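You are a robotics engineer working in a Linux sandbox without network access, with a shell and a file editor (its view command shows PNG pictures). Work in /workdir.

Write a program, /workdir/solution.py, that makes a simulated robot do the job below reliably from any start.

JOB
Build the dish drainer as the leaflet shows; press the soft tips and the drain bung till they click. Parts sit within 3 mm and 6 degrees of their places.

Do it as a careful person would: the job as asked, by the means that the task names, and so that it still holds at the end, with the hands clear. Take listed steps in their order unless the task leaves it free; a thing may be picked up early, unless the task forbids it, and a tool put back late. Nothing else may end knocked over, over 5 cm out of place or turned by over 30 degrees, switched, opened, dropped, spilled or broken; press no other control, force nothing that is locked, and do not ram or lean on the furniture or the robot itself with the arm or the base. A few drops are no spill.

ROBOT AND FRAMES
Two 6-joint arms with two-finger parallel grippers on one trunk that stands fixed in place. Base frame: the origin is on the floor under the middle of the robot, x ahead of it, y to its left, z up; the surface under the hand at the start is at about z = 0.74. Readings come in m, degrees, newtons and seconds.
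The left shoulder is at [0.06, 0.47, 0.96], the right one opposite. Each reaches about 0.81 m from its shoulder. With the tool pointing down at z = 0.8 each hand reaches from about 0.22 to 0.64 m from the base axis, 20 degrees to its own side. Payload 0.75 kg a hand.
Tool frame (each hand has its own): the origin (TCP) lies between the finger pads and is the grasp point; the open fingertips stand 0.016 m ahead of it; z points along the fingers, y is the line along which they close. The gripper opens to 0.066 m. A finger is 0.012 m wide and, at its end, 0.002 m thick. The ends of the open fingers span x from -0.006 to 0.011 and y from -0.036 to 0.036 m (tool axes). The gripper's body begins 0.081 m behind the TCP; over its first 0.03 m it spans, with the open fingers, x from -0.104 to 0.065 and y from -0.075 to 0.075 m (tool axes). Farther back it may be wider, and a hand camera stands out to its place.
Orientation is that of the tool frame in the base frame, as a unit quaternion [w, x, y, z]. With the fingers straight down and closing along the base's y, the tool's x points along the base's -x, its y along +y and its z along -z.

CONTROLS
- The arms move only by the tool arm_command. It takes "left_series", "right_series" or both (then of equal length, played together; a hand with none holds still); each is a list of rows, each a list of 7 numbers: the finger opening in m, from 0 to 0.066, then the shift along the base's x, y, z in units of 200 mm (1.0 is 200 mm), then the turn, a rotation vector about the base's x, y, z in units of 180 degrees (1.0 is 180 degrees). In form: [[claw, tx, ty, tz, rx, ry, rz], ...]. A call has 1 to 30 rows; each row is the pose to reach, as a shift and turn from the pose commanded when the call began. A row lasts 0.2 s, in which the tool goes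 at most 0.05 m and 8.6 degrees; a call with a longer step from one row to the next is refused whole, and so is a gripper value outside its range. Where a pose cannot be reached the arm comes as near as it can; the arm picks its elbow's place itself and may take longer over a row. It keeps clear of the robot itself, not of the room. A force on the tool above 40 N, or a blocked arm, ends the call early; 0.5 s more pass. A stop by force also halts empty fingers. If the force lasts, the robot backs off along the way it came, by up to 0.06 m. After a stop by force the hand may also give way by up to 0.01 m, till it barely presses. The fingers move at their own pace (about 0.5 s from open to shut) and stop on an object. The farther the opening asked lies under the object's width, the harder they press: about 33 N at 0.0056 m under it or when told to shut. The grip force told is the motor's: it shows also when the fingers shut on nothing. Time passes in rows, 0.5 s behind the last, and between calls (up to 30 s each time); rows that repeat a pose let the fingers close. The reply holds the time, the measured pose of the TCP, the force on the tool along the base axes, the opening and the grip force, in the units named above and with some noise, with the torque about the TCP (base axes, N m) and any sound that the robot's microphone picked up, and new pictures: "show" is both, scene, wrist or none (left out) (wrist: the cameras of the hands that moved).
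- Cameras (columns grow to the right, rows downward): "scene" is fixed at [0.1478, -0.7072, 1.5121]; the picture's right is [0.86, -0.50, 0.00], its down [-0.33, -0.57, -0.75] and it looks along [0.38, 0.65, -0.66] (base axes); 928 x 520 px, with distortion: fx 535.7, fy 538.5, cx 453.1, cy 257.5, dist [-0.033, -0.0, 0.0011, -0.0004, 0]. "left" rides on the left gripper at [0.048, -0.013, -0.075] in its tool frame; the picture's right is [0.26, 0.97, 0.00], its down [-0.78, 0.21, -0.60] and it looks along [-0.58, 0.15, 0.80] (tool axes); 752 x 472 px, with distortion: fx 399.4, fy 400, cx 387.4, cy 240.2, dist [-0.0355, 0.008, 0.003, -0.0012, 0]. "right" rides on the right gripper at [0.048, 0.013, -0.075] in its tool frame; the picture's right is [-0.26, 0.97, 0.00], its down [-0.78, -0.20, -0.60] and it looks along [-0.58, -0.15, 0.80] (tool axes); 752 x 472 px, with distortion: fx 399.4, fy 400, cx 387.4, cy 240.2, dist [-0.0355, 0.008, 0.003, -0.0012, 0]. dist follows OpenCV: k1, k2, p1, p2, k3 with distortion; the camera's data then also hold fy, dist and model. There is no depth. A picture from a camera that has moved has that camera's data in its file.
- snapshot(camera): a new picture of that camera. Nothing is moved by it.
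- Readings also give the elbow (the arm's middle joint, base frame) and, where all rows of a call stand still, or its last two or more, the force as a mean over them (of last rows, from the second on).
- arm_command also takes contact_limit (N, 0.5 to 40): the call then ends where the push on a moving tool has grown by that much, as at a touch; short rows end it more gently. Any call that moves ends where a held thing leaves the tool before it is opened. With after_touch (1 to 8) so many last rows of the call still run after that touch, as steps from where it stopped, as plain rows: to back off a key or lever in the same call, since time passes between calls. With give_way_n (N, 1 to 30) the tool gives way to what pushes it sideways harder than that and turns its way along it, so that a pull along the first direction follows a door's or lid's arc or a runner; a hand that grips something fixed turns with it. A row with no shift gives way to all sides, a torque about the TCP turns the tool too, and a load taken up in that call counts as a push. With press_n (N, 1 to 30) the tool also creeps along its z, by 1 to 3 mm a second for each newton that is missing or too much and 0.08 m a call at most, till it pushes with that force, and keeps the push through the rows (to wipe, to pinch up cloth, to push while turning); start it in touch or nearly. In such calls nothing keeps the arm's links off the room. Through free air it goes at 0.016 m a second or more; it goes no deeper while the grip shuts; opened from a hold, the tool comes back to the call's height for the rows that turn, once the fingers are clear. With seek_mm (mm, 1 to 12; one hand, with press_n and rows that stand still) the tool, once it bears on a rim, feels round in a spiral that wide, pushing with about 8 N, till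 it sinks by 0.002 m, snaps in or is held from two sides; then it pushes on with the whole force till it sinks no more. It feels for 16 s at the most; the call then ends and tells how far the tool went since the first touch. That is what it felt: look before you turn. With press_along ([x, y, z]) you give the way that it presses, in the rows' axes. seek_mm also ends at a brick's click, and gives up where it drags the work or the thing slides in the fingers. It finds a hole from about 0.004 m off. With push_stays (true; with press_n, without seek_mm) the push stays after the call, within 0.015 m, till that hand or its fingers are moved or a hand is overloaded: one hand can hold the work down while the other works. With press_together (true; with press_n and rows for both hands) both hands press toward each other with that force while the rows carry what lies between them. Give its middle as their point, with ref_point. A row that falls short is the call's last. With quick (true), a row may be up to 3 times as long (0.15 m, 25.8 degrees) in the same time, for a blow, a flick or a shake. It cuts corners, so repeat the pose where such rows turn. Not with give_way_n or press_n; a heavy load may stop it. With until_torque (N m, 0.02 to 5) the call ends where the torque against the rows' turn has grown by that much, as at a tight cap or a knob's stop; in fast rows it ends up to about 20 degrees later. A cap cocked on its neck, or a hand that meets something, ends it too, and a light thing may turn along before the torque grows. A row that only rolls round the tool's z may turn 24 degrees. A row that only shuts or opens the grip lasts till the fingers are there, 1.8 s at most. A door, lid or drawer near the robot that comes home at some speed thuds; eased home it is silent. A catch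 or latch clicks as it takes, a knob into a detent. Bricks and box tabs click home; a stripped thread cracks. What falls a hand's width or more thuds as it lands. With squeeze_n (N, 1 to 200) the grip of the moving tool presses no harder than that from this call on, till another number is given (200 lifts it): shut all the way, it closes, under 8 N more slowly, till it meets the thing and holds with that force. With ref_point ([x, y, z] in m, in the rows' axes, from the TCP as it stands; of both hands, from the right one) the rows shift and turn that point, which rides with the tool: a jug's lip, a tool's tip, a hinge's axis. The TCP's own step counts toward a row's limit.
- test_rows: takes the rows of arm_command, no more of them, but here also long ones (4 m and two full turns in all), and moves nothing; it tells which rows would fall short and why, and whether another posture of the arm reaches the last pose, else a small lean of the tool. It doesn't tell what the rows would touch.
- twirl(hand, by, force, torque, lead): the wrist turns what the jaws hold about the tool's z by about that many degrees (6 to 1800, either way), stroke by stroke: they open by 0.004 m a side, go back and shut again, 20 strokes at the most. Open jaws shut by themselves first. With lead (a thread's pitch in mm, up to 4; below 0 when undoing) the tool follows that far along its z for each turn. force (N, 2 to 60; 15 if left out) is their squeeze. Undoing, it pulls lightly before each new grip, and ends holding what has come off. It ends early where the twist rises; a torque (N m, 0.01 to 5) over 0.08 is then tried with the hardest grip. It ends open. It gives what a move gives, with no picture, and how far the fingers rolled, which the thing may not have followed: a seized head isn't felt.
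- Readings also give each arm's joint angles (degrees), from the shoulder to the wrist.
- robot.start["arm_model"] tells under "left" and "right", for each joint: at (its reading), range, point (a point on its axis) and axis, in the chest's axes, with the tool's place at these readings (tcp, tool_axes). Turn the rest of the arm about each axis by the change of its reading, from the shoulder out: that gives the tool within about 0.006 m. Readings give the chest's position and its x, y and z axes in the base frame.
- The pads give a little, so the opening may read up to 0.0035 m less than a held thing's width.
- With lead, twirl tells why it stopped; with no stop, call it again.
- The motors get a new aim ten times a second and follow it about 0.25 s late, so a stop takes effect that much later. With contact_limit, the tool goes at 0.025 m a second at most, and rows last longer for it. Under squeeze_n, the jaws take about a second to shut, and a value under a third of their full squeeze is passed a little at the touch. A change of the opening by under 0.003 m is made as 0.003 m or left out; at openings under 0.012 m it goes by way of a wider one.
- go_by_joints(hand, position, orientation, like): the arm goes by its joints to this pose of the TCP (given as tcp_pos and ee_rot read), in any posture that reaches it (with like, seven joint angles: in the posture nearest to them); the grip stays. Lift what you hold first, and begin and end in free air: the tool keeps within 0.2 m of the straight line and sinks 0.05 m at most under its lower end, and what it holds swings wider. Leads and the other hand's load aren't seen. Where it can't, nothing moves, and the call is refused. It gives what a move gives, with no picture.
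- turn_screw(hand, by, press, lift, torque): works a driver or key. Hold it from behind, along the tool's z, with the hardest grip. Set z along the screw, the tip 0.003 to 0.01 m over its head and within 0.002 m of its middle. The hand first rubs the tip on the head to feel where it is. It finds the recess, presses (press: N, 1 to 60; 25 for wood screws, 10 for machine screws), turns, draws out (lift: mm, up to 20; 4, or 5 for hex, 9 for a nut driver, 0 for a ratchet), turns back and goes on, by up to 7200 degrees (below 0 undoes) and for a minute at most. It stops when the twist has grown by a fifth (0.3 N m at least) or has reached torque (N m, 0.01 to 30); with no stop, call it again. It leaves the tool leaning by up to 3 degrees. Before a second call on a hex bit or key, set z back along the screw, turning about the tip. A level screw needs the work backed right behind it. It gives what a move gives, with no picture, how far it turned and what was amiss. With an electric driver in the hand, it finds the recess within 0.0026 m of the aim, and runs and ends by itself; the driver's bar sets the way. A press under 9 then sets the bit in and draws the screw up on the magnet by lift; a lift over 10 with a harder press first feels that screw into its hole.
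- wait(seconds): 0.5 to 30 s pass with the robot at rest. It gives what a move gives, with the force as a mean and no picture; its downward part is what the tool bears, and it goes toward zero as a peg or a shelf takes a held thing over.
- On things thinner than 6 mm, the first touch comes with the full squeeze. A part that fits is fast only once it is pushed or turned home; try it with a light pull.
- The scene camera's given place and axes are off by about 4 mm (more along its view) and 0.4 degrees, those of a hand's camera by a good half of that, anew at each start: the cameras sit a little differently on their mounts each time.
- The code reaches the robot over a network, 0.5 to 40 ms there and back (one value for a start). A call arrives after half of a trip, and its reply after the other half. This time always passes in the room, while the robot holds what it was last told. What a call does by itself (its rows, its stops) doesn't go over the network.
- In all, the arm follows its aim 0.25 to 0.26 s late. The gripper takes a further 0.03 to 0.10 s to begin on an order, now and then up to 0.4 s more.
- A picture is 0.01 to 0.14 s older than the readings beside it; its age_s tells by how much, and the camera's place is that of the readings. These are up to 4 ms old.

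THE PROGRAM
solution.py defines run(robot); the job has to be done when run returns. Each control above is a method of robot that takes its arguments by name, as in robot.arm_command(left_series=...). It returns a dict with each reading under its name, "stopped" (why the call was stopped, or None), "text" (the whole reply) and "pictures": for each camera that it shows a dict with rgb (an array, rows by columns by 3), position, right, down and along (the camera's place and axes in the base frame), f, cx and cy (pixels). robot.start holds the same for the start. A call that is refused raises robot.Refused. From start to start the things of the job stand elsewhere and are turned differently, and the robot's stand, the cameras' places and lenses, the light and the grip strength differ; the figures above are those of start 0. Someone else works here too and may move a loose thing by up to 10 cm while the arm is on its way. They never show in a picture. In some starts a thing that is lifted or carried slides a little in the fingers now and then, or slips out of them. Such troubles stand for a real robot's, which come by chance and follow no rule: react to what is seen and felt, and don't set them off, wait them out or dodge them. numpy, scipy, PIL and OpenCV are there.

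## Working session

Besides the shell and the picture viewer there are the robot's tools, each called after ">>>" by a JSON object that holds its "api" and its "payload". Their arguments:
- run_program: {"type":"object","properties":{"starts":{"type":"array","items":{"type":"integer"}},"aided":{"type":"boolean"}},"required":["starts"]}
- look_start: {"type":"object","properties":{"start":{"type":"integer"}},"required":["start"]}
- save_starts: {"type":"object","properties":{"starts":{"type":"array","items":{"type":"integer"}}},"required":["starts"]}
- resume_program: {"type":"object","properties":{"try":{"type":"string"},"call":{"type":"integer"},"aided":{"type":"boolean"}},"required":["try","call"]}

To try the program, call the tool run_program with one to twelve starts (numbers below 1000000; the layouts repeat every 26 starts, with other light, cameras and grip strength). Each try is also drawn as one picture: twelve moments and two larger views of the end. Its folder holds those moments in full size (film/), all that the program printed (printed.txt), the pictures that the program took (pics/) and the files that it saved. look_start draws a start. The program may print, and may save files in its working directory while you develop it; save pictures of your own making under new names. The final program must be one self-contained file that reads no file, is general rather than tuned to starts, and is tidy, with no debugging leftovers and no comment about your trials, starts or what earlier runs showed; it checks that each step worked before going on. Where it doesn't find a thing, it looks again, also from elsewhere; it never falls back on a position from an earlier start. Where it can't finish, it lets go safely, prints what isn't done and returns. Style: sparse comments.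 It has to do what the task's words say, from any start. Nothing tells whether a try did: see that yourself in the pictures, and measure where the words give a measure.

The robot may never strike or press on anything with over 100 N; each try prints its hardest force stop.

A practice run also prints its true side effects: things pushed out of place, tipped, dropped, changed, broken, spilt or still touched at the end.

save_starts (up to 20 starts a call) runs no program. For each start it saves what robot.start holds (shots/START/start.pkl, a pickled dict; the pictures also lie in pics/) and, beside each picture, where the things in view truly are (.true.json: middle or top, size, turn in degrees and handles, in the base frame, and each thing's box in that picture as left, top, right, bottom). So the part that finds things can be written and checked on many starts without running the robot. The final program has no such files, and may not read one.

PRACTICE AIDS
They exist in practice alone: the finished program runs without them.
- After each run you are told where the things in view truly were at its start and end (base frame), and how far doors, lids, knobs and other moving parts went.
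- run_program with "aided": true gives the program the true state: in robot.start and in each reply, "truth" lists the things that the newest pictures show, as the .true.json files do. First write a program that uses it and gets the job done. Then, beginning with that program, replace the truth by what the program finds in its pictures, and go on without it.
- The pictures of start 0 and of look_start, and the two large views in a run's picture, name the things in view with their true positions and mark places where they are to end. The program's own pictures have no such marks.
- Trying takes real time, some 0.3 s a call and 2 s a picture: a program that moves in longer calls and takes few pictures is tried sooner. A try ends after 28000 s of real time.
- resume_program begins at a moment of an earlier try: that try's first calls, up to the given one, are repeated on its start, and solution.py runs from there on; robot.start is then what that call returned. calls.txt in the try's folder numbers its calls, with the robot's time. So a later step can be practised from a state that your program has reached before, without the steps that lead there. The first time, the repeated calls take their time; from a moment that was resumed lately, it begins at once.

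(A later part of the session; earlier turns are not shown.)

```bash
cd /workdir; cat src/e_shape.py
```

```text
# ---------------------------------------------------------------- shapes of the parts
# Each part's frame has its origin in the middle of the end that goes down and its z pointing up as built.

PLAY = .012
RIBBED = .022


def leaning(degrees):
    """Direction in the xz plane that leans so far from straight down."""
    return np.array([np.sin(degrees * DEG), 0, -np.cos(degrees * DEG)])


class Shape:
    """Edges, solid, resting poses and grasps of one kind of part; spins are the turns that leave it the same.
    It may be set down in its first few rests (lays) to change the grasp, or else be passed from hand to hand.
    A makeshift grasp closes on one of the pinches, nearly along one of the flats if it has any."""
    lays, tint, core, pinches, flats = 0, None, .004, (), ()

    def __init__(self, middle, solid, hull, spins, rests):
        self.middle, self.solid, self.hull = np.array(middle) * MM, solid, hull
        self.spins = pose(R=rot_z(np.arange(spins) * 2 * np.pi / spins))
        self.rests = [pose(R=R) @ pose(-self.middle) for R in rests]
        self.size = norm(hull - self.middle, axis=1).max()
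        self.grasps, self.widths, self.costs = np.zeros((0, 4, 4)), np.zeros(0), np.zeros(0)

    def fits(self, grasp, opening, margin):
        """Whether the open gripper gets to this grasp without touching the part."""
        P = moved(inverse(backed(grasp, np.array([0, .02, .04]))), self.solid[:, :3])
        return (gap(gripper(round(opening, 3))[0], P) - self.solid[:, 3]).min() > margin

    def add_grasp(self, point, pointing, closing, depth, width, cost=0.):
        """The point (mm) is to lie between the pads, depth mm ahead of the hand's origin."""
        for R in axes(pointing, np.outer([1, -1], closing)):
            T = pose((point - R @ [3, 0, depth]) * MM, R)
            if self.fits(T, min(width * MM + PLAY, WIDE), .003):
                self.grasps = np.concatenate([self.grasps, [T]])
                self.widths, self.costs = np.r_[self.widths, width * MM], np.r_[self.costs, cost]

    def yaws(self, rest, step):
        """The resting pose turned about the vertical, without turns that look alike."""
        period = 2 * np.pi / len(self.spins) if abs(rest[2, 2]) > .99 else 2 * np.pi
        return pose(R=rot_z(np.arange(0, period - 1e-6, period if period < .3 else step))) @ rest

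    def set_down(self, T):
        """The poses T, raised or lowered till they touch the ground."""
        hull = moved(T, self.hull)
        return raised(T, (ground(hull) - hull[..., 2]).max(-1))


class Turned(Shape):
    """A part that is round about z. Its outline (radius, height in mm) runs from the bottom's middle to the top's."""

    def __init__(self, outline, layer, solid, rests):
        self.outline, self.layer = np.array(outline, float) * MM, layer
        hull = np.vstack([rings(EZ * z, r, 0, 0, n=10)[:, :3] for r, z in self.outline[1:-1]])
        super().__init__((0, 0, outline[-1][1] / 2), solid, hull, 24, [rot_y(a * DEG) for a in rests])

    def add_stubby_grasps(self, high, low):
        """Across the body, from either end or from the side."""
        for lean in (0, 20, 35, 45, 55, 65, 78, 90, 102, 115, 125, 135, 160, 180):
            for depth, cost in ((10.5, 0), (13.5, .5)):
                self.add_grasp((0, 0, high if lean < 70 else low if lean > 110 else (high + low) / 2), leaning(lean), EY, depth, 18, cost)

    def contains(self, P):
        r, z = self.outline.T
        return np.hypot(P[..., 0], P[..., 1]) < np.interp(P[..., 2], z + np.arange(len(z)) * 1e-9, r, 0, 0) - .0004

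    def edges(self, eye):
        r, z = self.outline.T
        N = unit(np.c_[np.diff(z), -np.diff(r)])
        far, side = np.hypot(eye[0], eye[1]), np.arctan2(eye[1], eye[0])
        need = N[:, 0] * r[:-1] - N[:, 1] * (eye[2] - z[:-1])
        out = []
        for i in np.nonzero(np.abs(need) < N[:, 0] * far)[0]:
            for a in side + np.arccos(need[i] / (N[i, 0] * far)) * np.array([1, -1]):
                o = np.array([np.cos(a), np.sin(a), 0])
                out.append(line(o * r[i] + EZ * z[i], o * r[i + 1] + EZ * z[i + 1], o * N[i, 0] + EZ * N[i, 1], self.layer, -1, step=.002))
        for i in range(1, len(N)):
            if N[i - 1, 0] * N[i, 1] > N[i - 1, 1] * N[i, 0]:
                E = rings(EZ * z[i], r[i], self.layer, -1, n=28)
                ahead = E[:, 6:9] @ eye
                E[:, 6:9] = unit(E[:, 6:9] * (N[i - 1, 0] + N[i, 0]) + EZ * (N[i - 1, 1] + N[i, 1]))
                out.append(E[(N[i - 1, 0] * ahead > need[i - 1]) != (N[i, 0] * ahead > need[i])])
        E = np.vstack(out)
        sight = E[:, None, :3] + unit(eye - E[:, :3])[:, None] * np.arange(-.024, .0241, .002)[:, None]
        return E[~self.contains(sight).any(1)]


class Tip(Turned):
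    name, lays, tint, core = 'tip', 2, (TEAL, .4), .006

    def __init__(self):
        super().__init__([(0, 0), (7.6, 0), (9, 1.4), (9, 16.4), (5, 20), (0, 20)], TEAL, balls([(0, 0, .007), (0, 0, .012)], .0097), (0, 90, 139, 180))
        self.add_stubby_grasps(11.5, 7.5)
        self.pinches = np.outer([.009, .005, .013], EZ)

    def edges(self, eye):
        if unit(eye)[2] > -.2:
            return super().edges(eye)
        bore, mouth = rings(EZ * .0012, .0049, GREY, 1, 1.2, 20), rings((0, 0, 0), .0062, GREY, 1, 1.2, 20)
        sight = eye - bore[:, :3]
        shown = norm((bore[:, :3] - sight * .0012 / sight[:, 2:])[:, :2], axis=1) < .0062
        return np.vstack([super().edges(eye), bore[shown], mouth[~shown]])


class Bung(Turned):
    name, lays, tint, core = 'bung', 1, (ORANGE, .55), .006

    def __init__(self):
        super().__init__([(0, 0), (4.8, 0), (5.8, 1.2), (5.8, 7.8), (7.2, 7.8), (8.8, 9.3), (8.8, 22.8), (7.3, 25), (0, 25)], ORANGE,
                         np.array([(0, 0, .005, .0063), (0, 0, .015, .0097), (0, 0, .018, .0097)]), (90, 180))
        self.add_stubby_grasps(18.5, 15)
        self.pinches = np.outer([.015, .011, .021, .005], EZ)


class Peg(Turned):
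    name, tint, core, BAND = 'peg', (ORANGE, .3), .004, (.088, .096)

    def __init__(self):
        super().__init__([(0, 0), (4, 0), (5, 1), (5, 99), (4, 100), (0, 100)], ORANGE, chain([(0, 0, .004), (0, 0, .096)], .0054, .005), (90,))
        for lean in (20, 35, 45, 55, 65, 80, 90, 105, 120):
            for height, cost in ((86, 0), (68, .05), (50, .2), (36, .4)):
                self.add_grasp((0, 0, height), leaning(lean), EY, 7, 10, cost)
                if 75 < lean < 110:
                    self.add_grasp((0, 0, height), leaning(lean), EY, 13.5, 10, cost + 1)

    def edges(self, eye):
        E = super().edges(eye)
        E[(E[:, 2] > self.BAND[0]) & (E[:, 2] < self.BAND[1]), 9] = TEAL
        out = [E]
        for z, sign in zip(self.BAND, (1, -1)):
            E = rings(EZ * z, .005, TEAL, sign, 2, 28)
            out.append(E[facing(E, eye) > .35])
            out[-1][:, 6:9] = EZ
        return np.vstack(out)


class Hoop(Shape):
    name, WIRE, HALF, TOP, BEND = 'hoop', .003, .045, .0886, .022

    def __init__(self):
        a = np.linspace(0, np.pi / 2, 9)
        half = np.vstack([(self.HALF, 0, 0), np.c_[self.HALF + self.BEND * (np.cos(a) - 1), 0 * a, self.TOP + self.BEND * (np.sin(a) - 1)]])
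        solid = chain(np.vstack([half, half[::-1] * [-1, 1, 1]]), self.WIRE, .004)
        self.path, self.ways = solid[:, :3], unit(np.gradient(solid[:, :3], axis=0))
        hull = np.vstack([self.path[np.r_[:len(solid):6, -1]] + self.WIRE * d for d in (EY, -EY)])
        super().__init__((0, 0, 52), solid, hull, 2, [rot_x(np.pi / 2)])
        for lean, bearing in zip(*grid((0, 15, 30, 40, 50, 60, 75, 90), range(-90, 91, 15))):
            pointing = rot_z(bearing * DEG) @ leaning(lean)
            if abs(pointing[0]) < .8 and (lean or not bearing):
                closing = unit(np.cross(pointing, EX))
                self.add_grasp((0, 0, self.TOP / MM), pointing, closing, 8, 6, closing[2] ** 2 + pointing[0] ** 2)
        for side, lean in zip(*grid((1, -1), (-45, -25, 0, 25, 45))):
            self.add_grasp((0, 0, self.TOP / MM), rot_z(lean * DEG) @ EY * side, EZ, 14.5 if lean == 0 else 17, 6, 2.5)
            self.add_grasp((self.HALF / MM * side, 0, 45), rot_x(lean * DEG) @ EY * side, EX, 14.5 if lean == 0 else 17, 6, 2.5)

    def edges(self, eye):
        ends = [line(c - d * .002, c + d * .002, -EZ, ANY, 0, 2, .001) for c in self.path[[0, -1]] for d in [unit(np.cross(eye - c, EZ))]]
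        for E in ends:
            sight = eye - E[0, :3]
            E[:, :3] += unit(sight * [1, 1, 0]) * np.sign(sight[2]) * .002
        return np.vstack([rod(self.path[1:-1], self.ways[1:-1], self.WIRE, eye, ANY, 0, 1., .004)] + ends)


class Cup(Shape):
    """The teal cup has ribs on the walls at +x and -x, which take the divider."""
    lays, core, HALF, HEIGHT, CORNER, WALL, SLOTS = 2, .02, .026, .085, .006, .0025, np.arange(2, 7) * .01

    def __init__(self, ribbed):
        self.ribbed, self.layer = ribbed, (TEAL, -1) if ribbed else (ANY, 0)
        self.name, self.tint = ('teal cup', (TEAL, .4)) if ribbed else ('white cup', (BUSY, .15))
        self.rim, self.out = rounded(np.full(2, self.HALF), self.CORNER, 0, .005)
        solid = [balls(self.rim - self.out * .0015 + EZ * (self.HEIGHT - .0015), .002), balls((self.rim - self.out * .003)[::2] + EZ * .003, .004),
                 balls(np.c_[tuple(grid((-.017, 0, .017), (-.017, 0, .017), np.linspace(.01, .068, 5)))], .0095)]
        solid += [chain([c + EZ * .005, c + EZ * .08], .0045, .007) for c in corners((-.0213, -.0213, 0), (.0213, .0213, 0))[::2]]
        hull = np.c_[tuple(grid(np.linspace(-.026, .026, 4), np.linspace(-.026, .026, 4), (0, self.HEIGHT)))]
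        super().__init__((0, 0, 42.5), np.vstack(solid), hull, 2 if ribbed else 4, [np.eye(3), rot_y(np.pi / 2), rot_y(np.pi)])
        for closing in (EY, EX)[:1 + ribbed]:
            for lean in (0, 20, 35, 45, 55, 65, 80, 90, 110, 130, 160, 180):
                for height, cost in ((72, 0), (58, .2)) if lean < 100 else ((20, 0), (40, .2)):
                    self.add_grasp((0, 0, height), axes(EZ, closing) @ leaning(lean), closing, 6, 52, cost)
        self.pinches, self.flats = np.vstack([SIDES * .012 + EZ * z for z in (.05, .074, .022)]), SIDES

    def edges(self, eye):
        along, out = np.cross(EZ, self.out), []
        seen = ((eye - self.rim) * self.out).sum(1) > 0
        for z, up in ((.0005, -1), (self.HEIGHT, 1)):
            E = edges(self.rim + EZ * z, along, unit(self.out + EZ * up), *self.layer, .55 + .15 * up, .004)
            out.append(E[seen != ((eye[2] - z) * up > 0)])
        for c in corners(np.r_[[self.CORNER - self.HALF] * 2, 0], np.r_[[self.HALF - self.CORNER] * 2, 0])[::2]:
            E = rod(c + np.outer(np.linspace(.004, .081, 16), EZ), EZ, self.CORNER, eye, *self.layer, .7, .005)
            out.append(E[(E[:, 6:8] * c[:2] >= 0).all(1)])
        if unit(eye - EZ * self.HEIGHT)[2] > .2:
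            out.append(edges(self.rim - self.out * self.WALL + EZ * self.HEIGHT, along, self.out, GREY, 1, .7, .004)[seen])
        u, z, s = grid(np.linspace(-.013, .013, 6), self.SLOTS, (-1, 1))
        ends, level = grid((-1, 1), self.SLOTS)
        layer = TEAL if self.ribbed else GREY
        for o in SIDES:
            if unit(eye - o * self.HALF - EZ * .04) @ o > .25:
                t = np.cross(EZ, o)
                out.append(edges(o * self.HALF + np.outer(u, t) + np.outer(z + s * .002, EZ), t, np.outer(s, EZ), layer, 1, 1, .005))
                out.append(edges(o * self.HALF + np.outer(ends * .0165, t) + np.outer(level, EZ), EZ, np.outer(ends, t), layer, 1, 1, .003))
        return np.vstack(out)

    def ribs(self, pics, T):
        """Above 0 where the walls at x look more ribbed than those at y; 0 where that cannot be seen."""
        u, z = grid(np.linspace(-.009, .009, 25), np.linspace(.068, .08, 7))
        rough = [[], []]
        for pic in pics:
            for k, o in enumerate(SIDES):
                P = o * .021 + np.outer(u, np.cross(EZ, o)) + np.outer(z, EZ)
                sight = moved(inverse(T), pic.eye) - P
                at_rim = P + sight * ((self.HEIGHT - z) / np.maximum(sight[:, 2], 1e-6))[:, None]
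                if (np.abs(at_rim[:, :2]) < .0235).all() and unit(sight[0]) @ o < -.15 and pic.shows(moved(T, P)).all():
                    profile = pic.sample(pic.layer(GREY), pic.project(moved(T, P))).reshape(25, 7).mean(1)
                    rough[k % 2].append(np.std(profile - np.polyval(np.polyfit(u[::7], profile, 2), u[::7])))
        note('  ribs', rough)  #D
        return np.log(np.mean(rough[0] or RIBBED) / np.mean(rough[1] or RIBBED))


class Divider(Shape):
    name, tint, core = 'divider', (ORANGE, .55), .015
    OUTLINE = np.array([(22, 0), (22, 80), (13.5, 80), (13.5, 102), (-13.5, 102), (-13.5, 80), (-22, 80), (-22, 0), (22, 0)]) * MM

    def __init__(self):
        self.rim = np.insert(self.OUTLINE, 1, 0, axis=1)
        inner = np.c_[tuple(grid(np.linspace(-.015, .015, 7), [0], np.linspace(.008, .073, 12)))]
        tab = np.c_[tuple(grid((-.006, 0, .006), [0], (.08, .087, .094)))]
        solid = np.vstack([chain(self.rim * [.95, 1, .98] + EZ * .001, .002, .004), balls(inner, .0025), balls(tab, .0025)])
        super().__init__((0, 0, 48), solid, np.vstack([self.rim + EY * .0015, self.rim - EY * .0015]), 2, [rot_x(np.pi / 2)])
        for lean in (0, 20, 35, 45, 55, 65, 80, 90, 105, 120):
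            for point, cost in (((0, 0, 95), 0), ((-4, 0, 62), .2), ((-8, 0, 45), .2), ((-8, 0, 25), .5)):
                self.add_grasp(point, leaning(lean), EY, 9, 3, cost)
        for side, lean, height in zip(*grid((1, -1), (-40, -20, 0, 20, 40), (20, 60))):
            self.add_grasp((0, 0, height), rot_x(lean * DEG) @ EY * side, EX, 16 + abs(lean) / 10, 44, 3)

    def edges(self, eye):
        out = []
        for a, b in zip(self.rim, self.rim[1:]):
            o = unit(np.cross(b - a, -EY))
            face = EY * np.sign(eye[1]) * (-1 if (eye - a) @ o > 0 else 1)
            out.append(line(a + (b - a) * .03 + face * .0015, b - (b - a) * .03 + face * .0015, o + face, ORANGE, -1, step=.003))
        return np.vstack(out)


class Leaflet:
    """The leaning card. Its origin is the middle of its lower edge."""
    LEAN = 29.6 * DEG
    FACE = pose((0, 0, .002), axes([-np.cos(LEAN), 0, np.sin(LEAN)], [np.sin(LEAN), 0, np.cos(LEAN)]))
    DARK = [[(79.6, 11), (187, 11), (187, 80), (79.6, 80)], [(-192, 213), (-102, 188.6), (-75, 226), (-166, 248.6)]]
    CARD = [(-210, .5), (210, .5), (210, 301), (-210, 301)]

    def __init__(self):
        out = []
        for outline, look in [(self.CARD, (ANY, 0, .6))] + [(outline, (GREY, 1, 1.5)) for outline in self.DARK]:
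            P = np.c_[outline + outline[:1], np.zeros(5)] * MM
            out += [line(a + (b - a) * .06, b - (b - a) * .06, unit(np.cross(b - a, EZ)), *look, step=.008) for a, b in zip(P, P[1:])]
        out[0][:, 9:11] = GREY, -1
        self.printed = placed(np.vstack(out), self.FACE)
        self.solid = moved(self.FACE, corners((-.212, -.01, -.06), (.212, .303, .002)))

    def edges(self, eye):
        return self.printed


def search(pics, shape, poses, shifts, keep, resting=True, count=70):
    """The best of these poses, each tried with all the shifts (and set down on the ground if resting)."""
    found = []
    for T in poses:
        D = shifts.copy()
        if resting:
            hull = moved(T, shape.hull)
            hull = hull[np.argsort(hull[:, 2])[:12], None] + D
            D[:, 2] += (ground(hull) - hull[..., 2]).max(0)
        score, mean = np.zeros(len(D)), D.mean(0)
        for pic in pics:
            at = pose(mean) @ T
            E = placed(shape.edges(moved(inverse(at), pic.eye)), at)
            _, n, w = in_picture(pic, E)
            pick = thinned(w, count)
            if len(pick) < 4:
                continue
            E, n = E[pick], n[pick].astype(np.float32)
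            X = (pic.local(E[:, :3])[:, None] + (D - mean) @ pic.T[:3, :3]).astype(np.float32)
            uv = pic.lens(X)
            seen = pic.open_at(uv, X[..., 2])
            for kind in np.unique(E[:, 9]):
                own = E[:, 9] == kind
                dot = (pic.sample(slopes(pic, int(kind)), uv[own]) * n[own, None]).sum(2)
                dot = np.maximum(np.where(E[own, 10:11] == 0, np.abs(dot), dot * E[own, 10:11]), 0)
                score += ((dot * dot * dot - np.where(E[own, 10:11] == 0, .25, .15)) * seen[own]).sum(0) * w.sum() / len(pick)
        for _ in range(2):
            k = score.argmax()
            found.append((score[k], pose(D[k]) @ T))
            score[norm(D - D[k], axis=1) < .007] = -1e9
    return [T for _, T in sorted(found, key=lambda f: -f[0])[:keep]]


def find_leaflet(pics):
    card = Leaflet()
    x, y = grid(np.arange(-.05, .05, .005), np.arange(-.16, .16, .005))
    starts = search(pics, card, pose((.25, 0, 0), rot_z(np.arange(-14, 15, 2) * DEG)), np.c_[x, y, 0 * x], 3, False, 110)
    prior = spread([.02, .02, .003], np.array([.3, 1, 3]) * DEG)
    return max((Fit(pics, card.edges, T, prior) for T in starts), key=lambda f: f.support)
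```

```bash
cd /workdir; cat src/g_plan.py src/i_hands.py
```

```text
# ---------------------------------------------------------------- choosing grasps

LEAD, SHORT, LIFT, CHANGE = .045, .03, .042, 2.
NOBODY = np.zeros((0, 8, 3))


class Seat:
    """Where one of the parts goes, how deep it goes in and whether it clicks. With a base, the place rides on the part in that seat."""

    def __init__(self, name, parts, place, depth, clicks=False, base=None):
        self.name, self.parts, self.place, self.depth, self.clicks, self.base = name, parts, place, depth, clicks, base

    @property
    def part(self):
        return next((part for part in self.parts if part.seat is self), None)

    @property
    def T(self):
        return (self.base.part.T if self.base.part else self.base.T) @ pose(self.place) if self.base else pose(self.place)


def strain(Q):
    return 4 * DEG / (leeway(Q) + 2 * DEG) + .06 * (np.abs(Q[..., 3]) + np.abs(Q[..., 5]))


class Plan:
    """Ways to get a part into a seat, by setting it down or passing it on where one grasp will not do."""

    def __init__(self, room, part, seat=None):
        self.room, self.part, self.seat, self.shape, self.lays = room, part, seat, part.shape, None
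        self.ahead = seat and {arm: self.table(arm, seat.T[None], seat.depth + .02)[0][0] for arm in room.arms}

    def rate(self, arm, H, widths, lift, lead=LEAD, without=()):
        """The cost of handling the part with the hand at the poses H."""
        widths, cost = np.broadcast_to(widths, H.shape[:-2]), np.full(H.shape[:-2], np.inf)
        tips = H[..., 2, 3] + .015 * H[..., 2, 2] - (widths + PLAY) / 2 * np.abs(H[..., 2, 1])
        at = np.nonzero((H[..., 2, 2] < .3) & (tips > ground(H[..., :3, 3]) - .002))
        Q = arm.solve(np.stack([H[at], backed(H[at], lead), raised(H[at], lift)]))
        good = (leeway(Q) > .5 * DEG).all(0) & (np.abs(Q[1:] - Q[0]) < .7).all((0, 2))
        for width in np.unique(widths[at][good]):
            own, least = np.nonzero(good & (widths[at] == width))[0], .03
            for stage, more in zip(Q, (0, .001, .001)):
                if len(own):
                    least = np.minimum(least, self.room.clearance(arm, stage[own], min(width + PLAY, WIDE), [self.part, *without], False, NOBODY) - more)
                    own, least = own[least > PLAY / 10], least[least > PLAY / 10]
            cost[tuple(a[own] for a in at)] = .003 / (least + .001) + strain(Q[:, own]).max(0)
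        return cost

    def table(self, arm, poses, lift, grasps=None, widths=None):
        """For each pose of the part and each grasp: the cost of handling it there, and the best spin."""
        shape = self.shape
        extra = shape.costs if grasps is None else 0
        grasps, widths = (shape.grasps, shape.widths) if grasps is None else (grasps, widths)
        cost = self.rate(arm, poses[:, None, None] @ (shape.spins[None] @ grasps[:, None]), widths[:, None], lift)
        return cost.min(2) + extra, cost.argmin(2)

    def free_spots(self):
        x, y = grid(np.arange(-.25, -.13, .015), np.arange(-.4, .4, .02))
        B = np.vstack([self.room.fixed, self.room.things(self.part)])
        room = np.minimum(cKDTree(B[:, :2]).query(np.c_[x, y])[0], BOARD_LOW[0] - x + .015) - self.shape.size
        middle = np.mean([arm.base[1, 3] for arm in self.room.arms])
        best = {np.argmin(np.abs(y - middle - side) + np.abs(x + .19) + 6 * np.maximum(.06 - room, 0)) for side in (0, -.17, .17)}
        return np.c_[x, y, 0 * x][[i for i in best if room[i] > .02]]

    def widen(self):
        """Allows for one more change of grasp."""
        shape, arms = self.shape, self.room.arms
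        if shape.lays:
            if self.lays is None:
                turned = np.concatenate([shape.yaws(rest, 20 * DEG) for rest in shape.rests[:shape.lays]])
                self.lays = shape.set_down((pose(self.free_spots())[:, None] @ turned).reshape(-1, 4, 4))
                self.at_lays = {arm: self.table(arm, self.lays, LIFT)[0] for arm in arms}
            self.from_lays = np.min([(self.at_lays[arm] + self.ahead[arm]).min(1) for arm in arms], 0) + CHANGE + .3 * (self.lays[:, 2, 2] < .9)
            further = {arm: (self.at_lays[arm] + self.from_lays[:, None]).min(0, initial=np.inf) for arm in arms}
        else:
            P = shape.grasps[:, :3, 3] + shape.grasps[:, :3, 2] * .008
            apart = norm(P[:, None] - P[None], axis=2)
            crowding = np.where(apart > .029, .03 / np.maximum(apart, .01), np.inf)
            further = {arm: (crowding + self.ahead[self.room.other(arm)]).min(1) + CHANGE for arm in arms}
        self.before, self.ahead = self.ahead, {arm: np.minimum(self.ahead[arm], further[arm]) for arm in arms}

    def pick(self):
        """The arm, grasp and width with which to take the part, or None."""
        shape, arms = self.shape, self.room.arms
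        tables = [self.table(arm, self.part.T[None], LIFT) for arm in arms]
        here, spins = np.array([t[0][0] for t in tables]), np.array([t[1][0] for t in tables])
        total = here + [self.ahead[arm] for arm in arms]
        for changes in range(2):
            if total.min() < 4.5 + 3.5 * changes:
                break
            self.widen()
            hoped = here + [self.ahead[arm] for arm in arms]
            if shape.lays:
                total = hoped
            for a, k in zip(*np.unravel_index(hoped.argsort(None)[:14], hoped.shape)):
                if hoped[a, k] < total.min():
                    total[a, k] = min(total[a, k], here[a, k] + self.passing(arms[a], inverse(shape.grasps[k]), shape.widths[k])[0] - .5)
        a, k = np.unravel_index(total.argmin(), total.shape)
        self.cost = total[a, k]
        return (arms[a], shape.spins[spins[a, k]] @ shape.grasps[k], shape.widths[k]) if total[a, k] < np.inf else None

    def fetch(self, without=()):
        """A makeshift grasp with which to move the part to a free spot: the arm, grasp, width and the part's new pose, or None."""
        shape, T, options = self.shape, self.part.T, []
        self.cost = np.inf
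        if not len(shape.pinches):
            return None
        bearing, tilt, roll = grid(np.arange(-100, 101, 10) * DEG, np.arange(5, 80, 7) * DEG, np.arange(0, 360, 7.5) * DEG)
        R = rot_z(bearing) @ rot_y(np.pi - tilt) @ rot_z(roll)
        closing = R[..., 1] @ T[:3, :3]
        skew = angle(closing[:, None], shape.flats).min(1) if len(shape.flats) else np.abs(R[:, 2, 1]) / 2
        R, closing, skew = (a[skew < 15 * DEG] for a in (R, closing, skew))
        widths = np.minimum(np.ceil(np.ptp(closing @ shape.hull.T, axis=1) / .004 - .2) * .004, .052)
        reach, k = grid(np.arange(4), np.arange(len(shape.pinches)))
        depth, up = np.array([(.0095, 0), (.013, 0), (.013, .003), (.015, .003)])[reach].T
        H = pose((moved(T, shape.pinches)[k] + np.outer(up, EZ))[:, None] - R[..., 0] * .003 - R[..., 2] * depth[:, None, None], R)
        extra = 6 * skew + 20 * widths + (.5 * reach ** 1.5 + .5 * k / len(shape.pinches))[:, None]
        for arm in (arm for arm in self.room.arms if not arm.held):
            cost = self.rate(arm, H, widths, LIFT, SHORT, without) + extra
            options += [(cost[i, j], arm, inverse(T) @ H[i, j], widths[j]) for i, j in zip(*np.nonzero(cost < np.inf))]
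        spots = self.free_spots()
        for cost, arm, grasp, width in sorted(options, key=lambda option: option[0])[:400]:
            if shape.fits(grasp, min(width + PLAY, WIDE), .0015):
                place = self.place_for(arm, grasp, width, spots)
                if place is not None:
                    self.cost = cost
                    return arm, grasp, width, place
        return None

    def place_for(self, arm, grasp, width, spots):
        """A pose at one of the spots, tilted as the part is now, in which this grasp can set it down; or None."""
        turned = pose(R=rot_z(np.arange(0, 360, 15) * DEG)) @ pose(-self.part.middle) @ self.part.T
        poses = self.shape.set_down((pose(spots)[:, None] @ turned).reshape(-1, 4, 4))
        cost = self.rate(arm, poses @ grasp, width, LIFT, SHORT)
        return poses[cost.argmin()] if (cost < np.inf).any() else None

    def onward(self, arm):
        """What to do with the part in this hand: ('seat', pose), ('lay', pose), ('pass', how) or None."""
        held = inverse(arm.grip)[None], np.array([arm.grip_width])
        cost, spin = self.table(arm, self.seat.T[None], self.seat.depth + .02, *held)
        best = cost[0, 0], ('seat', self.seat.T @ self.shape.spins[spin[0, 0]])
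        for changes in range(2):
            if best[0] < 3.5 + 3.5 * changes:
                break
            self.widen()
            if self.shape.lays and not len(self.lays):
                break
            if self.shape.lays:
                cost, spin = self.table(arm, self.lays, LIFT, *held)
                i = (cost[:, 0] + self.from_lays).argmin()
                other = cost[i, 0] + self.from_lays[i], ('lay', self.lays[i] @ self.shape.spins[spin[i, 0]])
            else:
                other = self.passing(arm, arm.grip, arm.grip_width)
            best = min(best, other, key=lambda option: option[0])
        self.cost = best[0]
        return best[1] if best[0] < np.inf else None

    def passing(self, giver, grip, width, after=None):
        """Cost of a handover, with the giver's joint angles and the taker's grasp and width. after: what each grasp costs the taker later."""
        room, shape, taker = self.room, self.shape, self.room.other(giver)
        after = self.before[taker] if after is None else after
        k, s = grid(np.nonzero((after < np.inf) & (shape.widths == shape.widths[0]))[0], np.arange(0, len(shape.spins), 1 + len(shape.spins) // 20))
        G = shape.spins[s] @ shape.grasps[k]
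        meeting = grip @ G
        (giving, given), (taking, taken) = gripper(width + PLAY), gripper(shape.widths[0] + PLAY)
        clear = np.minimum(gap(giving, moved(meeting, taken)).min(1), gap(taking, moved(inverse(meeting), given)).min(1))
        cost = after[k] + CHANGE + np.where(clear > .005, .01 / np.maximum(clear, .001), np.inf)
        middle = np.mean([arm.base[:3, 3] for arm in room.arms], 0)
        bearing, tilt, roll = grid(np.arange(-120, 121, 20) * DEG, np.arange(0, 106, 15) * DEG, np.arange(0, 360, 20) * DEG)
        places = middle + np.c_[tuple(grid((.32, .42), (-.08, 0, .08), (.03,)))]
        H = pose(places[:, None], rot_z(bearing) @ rot_y(np.pi - tilt) @ rot_z(roll)).reshape(-1, 4, 4)
        H = H[(leeway(giver.solve(np.stack([H, backed(H, LEAD)]))) > 4 * DEG).all(0)]
        own, options = giver.solve(H), []
        for i in np.argsort(cost)[:min(16, (cost < np.inf).sum())]:
            Q = taker.solve(np.stack([H @ meeting[i], backed(H @ meeting[i], LEAD + .01)]))
            total = np.where((leeway(Q) > 4 * DEG).all(0), cost[i] + np.abs(strain(Q)).max(0) + strain(own), np.inf)
            options += [(total[j], i, own[j], Q[:, j]) for j in np.argsort(total)[:3] if total[j] < np.inf]
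        for total, i, q, Q in sorted(options, key=lambda option: option[0])[:20]:
            if room.clearance(giver, q[None], width + PLAY, other=NOBODY)[0] > .02 and \
                    room.clearance(taker, Q, shape.widths[0] + PLAY, [self.part], other=giver.solids(q, width), berth=0).min() > .005:
                return total, ('pass', (q, G[i], shape.widths[0]))
        return np.inf, None


# ---------------------------------------------------------------- taking and putting

class Builder(Scout):
    """Takes parts, passes them on and puts them into their seats."""

    def take(self, arm, part, grasp, width, lead=LEAD):
        """Takes a part from where it rests, or from the other hand."""
        giver = self.room.other(arm) if self.room.other(arm).held is part else None
        opening = min(width + PLAY, WIDE)
        arm.opening = min(arm.opening, opening)
        self.travel(arm, arm.solve(backed(part.T @ grasp, lead)), .002 if giver else .012)
        pic = self.look(arm, opening=opening)
        if giver:
            giver.hold(self.measure(giver, [pic]))
        else:
            self.watch(pic, part)
        H = part.T @ grasp
        arm.slide(backed(H, .018), .45)
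        arm.settle(backed(H, .018), within=.0014, height=.4)
        arm.slide(H, .2)
        arm.settle(H, within=.0011, height=.8)
        part.sure = False
        arm.open(0)
        arm.open(0)
        note(' grasp', part.shape.name, arm.name, 'width %.1f' % (arm.width * 1e3), offset(arm.hand(), H) * UNITS)  #D
        if not least_width(width) < arm.width < width + .006:
            self.withdraw(arm, opening)
            raise Trouble(f'the fingers missed the {part.shape.name}')
        seen, nominal = inverse(arm.hand()) @ part.T, inverse(grasp)
        pinch = pose(EZ * .008)
        slip = offset(seen @ inverse(nominal) @ pinch, pinch) * [1, 0, 1, 0, 1, 0]
        arm.held, arm.grip_width, arm.grip = part, width, nudged(pinch, slip) @ inverse(pinch) @ nominal
        arm.doubt_grip()
        if giver:
            giver.held = None
            self.withdraw(giver, giver.grip_width + PLAY)
        else:
            part.former, part.seat = [part.T], None
            arm.slide(raised(arm.hand(), .006), .1, False)
            arm.slide(raised(H, LIFT), .25)
        self.check_grip(arm)

    def watch(self, pic, part):
        """Makes sure that the part to be taken and the loose things near it are still in their places."""
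        if not self.confirm(part, [pic]):
            part.sure = False
            raise Trouble(f'the {part.shape.name} is not where it was')
        for other in self.room.parts:
            if other is not part and other.shape.lays and not other.seat and other.T is not None and self.absent(other, pic):
                other.lose()
                raise Trouble(f'the {other.shape.name} is not where it was')

    def check_grip(self, arm):
        if arm.width < least_width(arm.grip_width):
            raise Trouble(f'the {arm.held.shape.name} slipped out of the fingers')

    def withdraw(self, arm, opening):
        arm.open(opening)
        arm.open(opening)
        way = next((way for way in (LEAD, SHORT, .015) if leeway(arm.solve(backed(arm.hand(), way))) > -2 * DEG), 0)
        arm.slide(backed(arm.hand(), way), .35, False)

    def let_go(self, arm):
        part = arm.held
        arm.ease()
        arm.held, part.info, part.sure = None, spread(.0015, 3 * DEG), False
        self.withdraw(arm, arm.grip_width + PLAY)

    def observe(self, arm, unlike):
        """A picture of the part in this hand, taken from the side with the other hand's camera."""
        part, watcher, H = arm.held, self.room.other(arm), arm.hand()
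        low = part.shape.solid[np.argsort(part.shape.solid[:, 2])[:len(part.shape.solid) * 2 // 3 + 1], :3]
        P = moved(part.T, np.vstack([low[::len(low) // 5 + 1], part.shape.hull[np.argsort(part.shape.hull[:, 2])[:8:3]]]))
        moving = np.concatenate([arm.solids(q) for q in (arm.solve(raised(H, -.03)), arm.q) if leeway(q) > -9 * DEG])
        q = self.viewpoint(watcher, P, .125 + .9 * part.shape.size, 27, [np.cross(EZ, H[:3, 1])] + unlike, [part], moving)
        return [] if q is None else [self.look(watcher, q)]

    def gauge(self, arm, within, unlike=()):
        """Pictures of the part in this hand from both cameras, till it is known so well where its lower end is."""
        self.check_grip(arm)
        part, pics = arm.held, [self.look(arm)]
        for _ in range(3):
            pics += self.observe(arm, list(unlike) + [pic.eye - part.middle for pic in pics[1:]])
            fit = self.measure(arm, pics)
            level = arm.hand()[:2, :3]
            if fit.share > .55 and np.linalg.eigvalsh(level @ fit.cov[:3, :3] @ level.T).max() < within ** 2:
                break
        if not arm.hold(fit):
            raise Trouble(f'the {part.shape.name} is not to be made out in the fingers')
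        return pics

    def lay(self, arm, T, blind=False):
        """Sets the part down in order to take it in another way."""
        part = arm.held
        self.travel(arm, arm.solve(raised(T @ inverse(arm.grip), LIFT)))
        self.check_grip(arm)
        if not blind:
            before = arm.grip
            arm.hold(self.measure(arm, [self.look(arm)]))
            if not self.still_good(arm, T, before):
                return
        H = T @ inverse(arm.grip)
        arm.slide(raised(H, .008), .35)
        arm.settle(raised(H, .006), within=.002, height=.5)
        for level in (-.001, -.003, -.006):
            arm.slide(raised(H, level), .08, False)
            if arm.hand()[2, 3] < H[2, 3] + .001:
                break
        note(' lay', part.shape.name, arm.name, offset(arm.hand(), H) * UNITS)  #D
        self.let_go(arm)
        part.T, part.info = part.shape.set_down(pose(part.T[:3, 3], T[:3, :3])), spread([.002, .002, .0005], np.array([2, 2, 5]) * DEG)
        part.former, part.sure = [part.T], not blind and part.shape.core < .01

    def still_good(self, arm, T, grip):
        """Whether the hand can take its part to the pose T as planned for this earlier grip."""
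        q = arm.solve(T @ inverse(arm.grip))
        return norm(offset(arm.grip, grip)[3:]) < 4 * DEG or leeway(q) > -DEG and np.abs(q - arm.q).max() < .8 and \
            self.room.clearance(arm, q[None], min(arm.grip_width + PLAY, WIDE), loaded=False, other=NOBODY)[0] > 0

    def height(self, arm, seat):
        return (arm.hand() @ arm.grip)[2, 3] - seat.T[2, 3]

    def insert(self, arm, seat, T):
        """Puts the part into its seat, turned as in T. False if it sits in the fingers otherwise than was planned for."""
        part, spin, views, aside = arm.held, inverse(seat.T) @ T, [], np.zeros(3)

        def hand_at(height):
            return pose(aside) @ raised(seat.T @ spin, height) @ inverse(arm.grip)

        self.travel(arm, arm.solve(hand_at(seat.depth + .02)))
        for attempt in range(6):
            for _ in range(3):
                grip, before = arm.grip, part.T
                pics = self.gauge(arm, .00035, views[-1:])
                if seat.base and not self.confirm(seat.base.part, pics):
                    raise Trouble(f'{seat.base.name} is not where it was')
                if not self.still_good(arm, seat.T @ spin, grip):
                    return False
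                if norm(moved(part.T, part.shape.hull) - moved(before, part.shape.hull), axis=1).max() < .005:
                    break
                self.travel(arm, arm.solve(hand_at(seat.depth + .015)), .006)
            views.append(pics[-1].eye - part.middle)
            aside = rot_z(2.4 * attempt) @ EX * .0012 * (attempt > 1)
            arm.slide(hand_at(seat.depth + .006))
            arm.settle(hand_at(seat.depth + .004), arm.grip[:3, 3], .0007, .15)
            arm.clicked = False
            if self.sink(arm, seat, hand_at) and (seat.clicks or self.bottomed(arm, seat) or self.sink(arm, seat, hand_at) and self.bottomed(arm, seat)):
                self.let_go(arm)
                return True
            arm.ease()
            arm.slide(raised(arm.hand(), max(seat.depth + .012 - self.height(arm, seat), .005)), .15, False)
            arm.doubt_grip()
        raise Trouble(f'the {part.shape.name} does not go in')

    def sink(self, arm, seat, hand_at):
        """Lowers the part into its seat and leans on it as far as it resists. False if it stays on the rim or sticks."""
        height, lead = self.height(arm, seat), 0
        for _ in range(30):
            force = 5.5 if height > seat.depth - .002 else 23 if seat.clicks else 11 if height > .0015 else 2.5
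            step = .003 + .3 * max(min(seat.depth - height, height), 0)
            most = max(force * arm.softness() - .003, 0)
            lead = min(lead, most)
            reply = arm.lean(hand_at(height - step - min(lead, .002)), max(lead - .002, 0) / arm.softness())
            before, height = height, self.height(arm, seat)
            note(' sink', 'step %.1f force %.1f height %.1f' % (step * 1e3, (lead + .003) / arm.softness(), height * 1e3), (arm.hand() @ arm.grip)[:2, 3] * 1e3 - seat.T[:2, 3] * 1e3, arm.width)  #D
            self.check_grip(arm)
            if arm.clicked or reply['stopped'] or height < -.005 or lead == most and height > before - .0008:
                break
            lead = 1.3 * max(lead + step + height - before, 0)
        return arm.clicked if seat.clicks else height < .003

    def bottomed(self, arm, seat):
        """Whether the part, which may have slid in the fingers, is seen to be down in its seat."""
        arm.ease()
        arm.doubt_grip()
        seen = arm.hold(self.measure(arm, [self.look(self.room.other(arm)), self.look(arm)]))
        off = (arm.hand() @ arm.grip)[:3, 3] - seat.T[:3, 3]
        note(' bottomed', seen, off * 1e3)  #D
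        return not seen or off[2] < .003 and norm(off[:2]) < .004

    def check(self, part, seat, pics):
        """Measures a part at its seat; False if the pictures show that it is not home."""
        home = min(seat.T @ part.shape.spins, key=lambda T: norm(T - part.T))
        prior = spread([.0015, .0015, .005], 2.5 * DEG)
        fit = refit(self.screen(pics, part), part.shape, home, prior, np.outer(np.arange(0, min(seat.depth, .03) + .003, .0015), EZ))
        off = np.maximum(np.abs(fit.off) - np.sqrt(np.diag(fit.cov)), 0)
        note(' check', seat.name, 'share %.2f support %.0f' % (fit.share, fit.support), fit.off * UNITS, np.sqrt(np.diag(fit.cov))[:3] * 1e3)  #D
        if fit.share > .45:
            part.T, part.info = fit.T, softened(fit.info + prior, spread(.0004, .4 * DEG))
            return off[2] < .0025 and norm(off[:2]) < .0025 and norm(off[3:]) < 5.5 * DEG
        return fit.missed < 6
```

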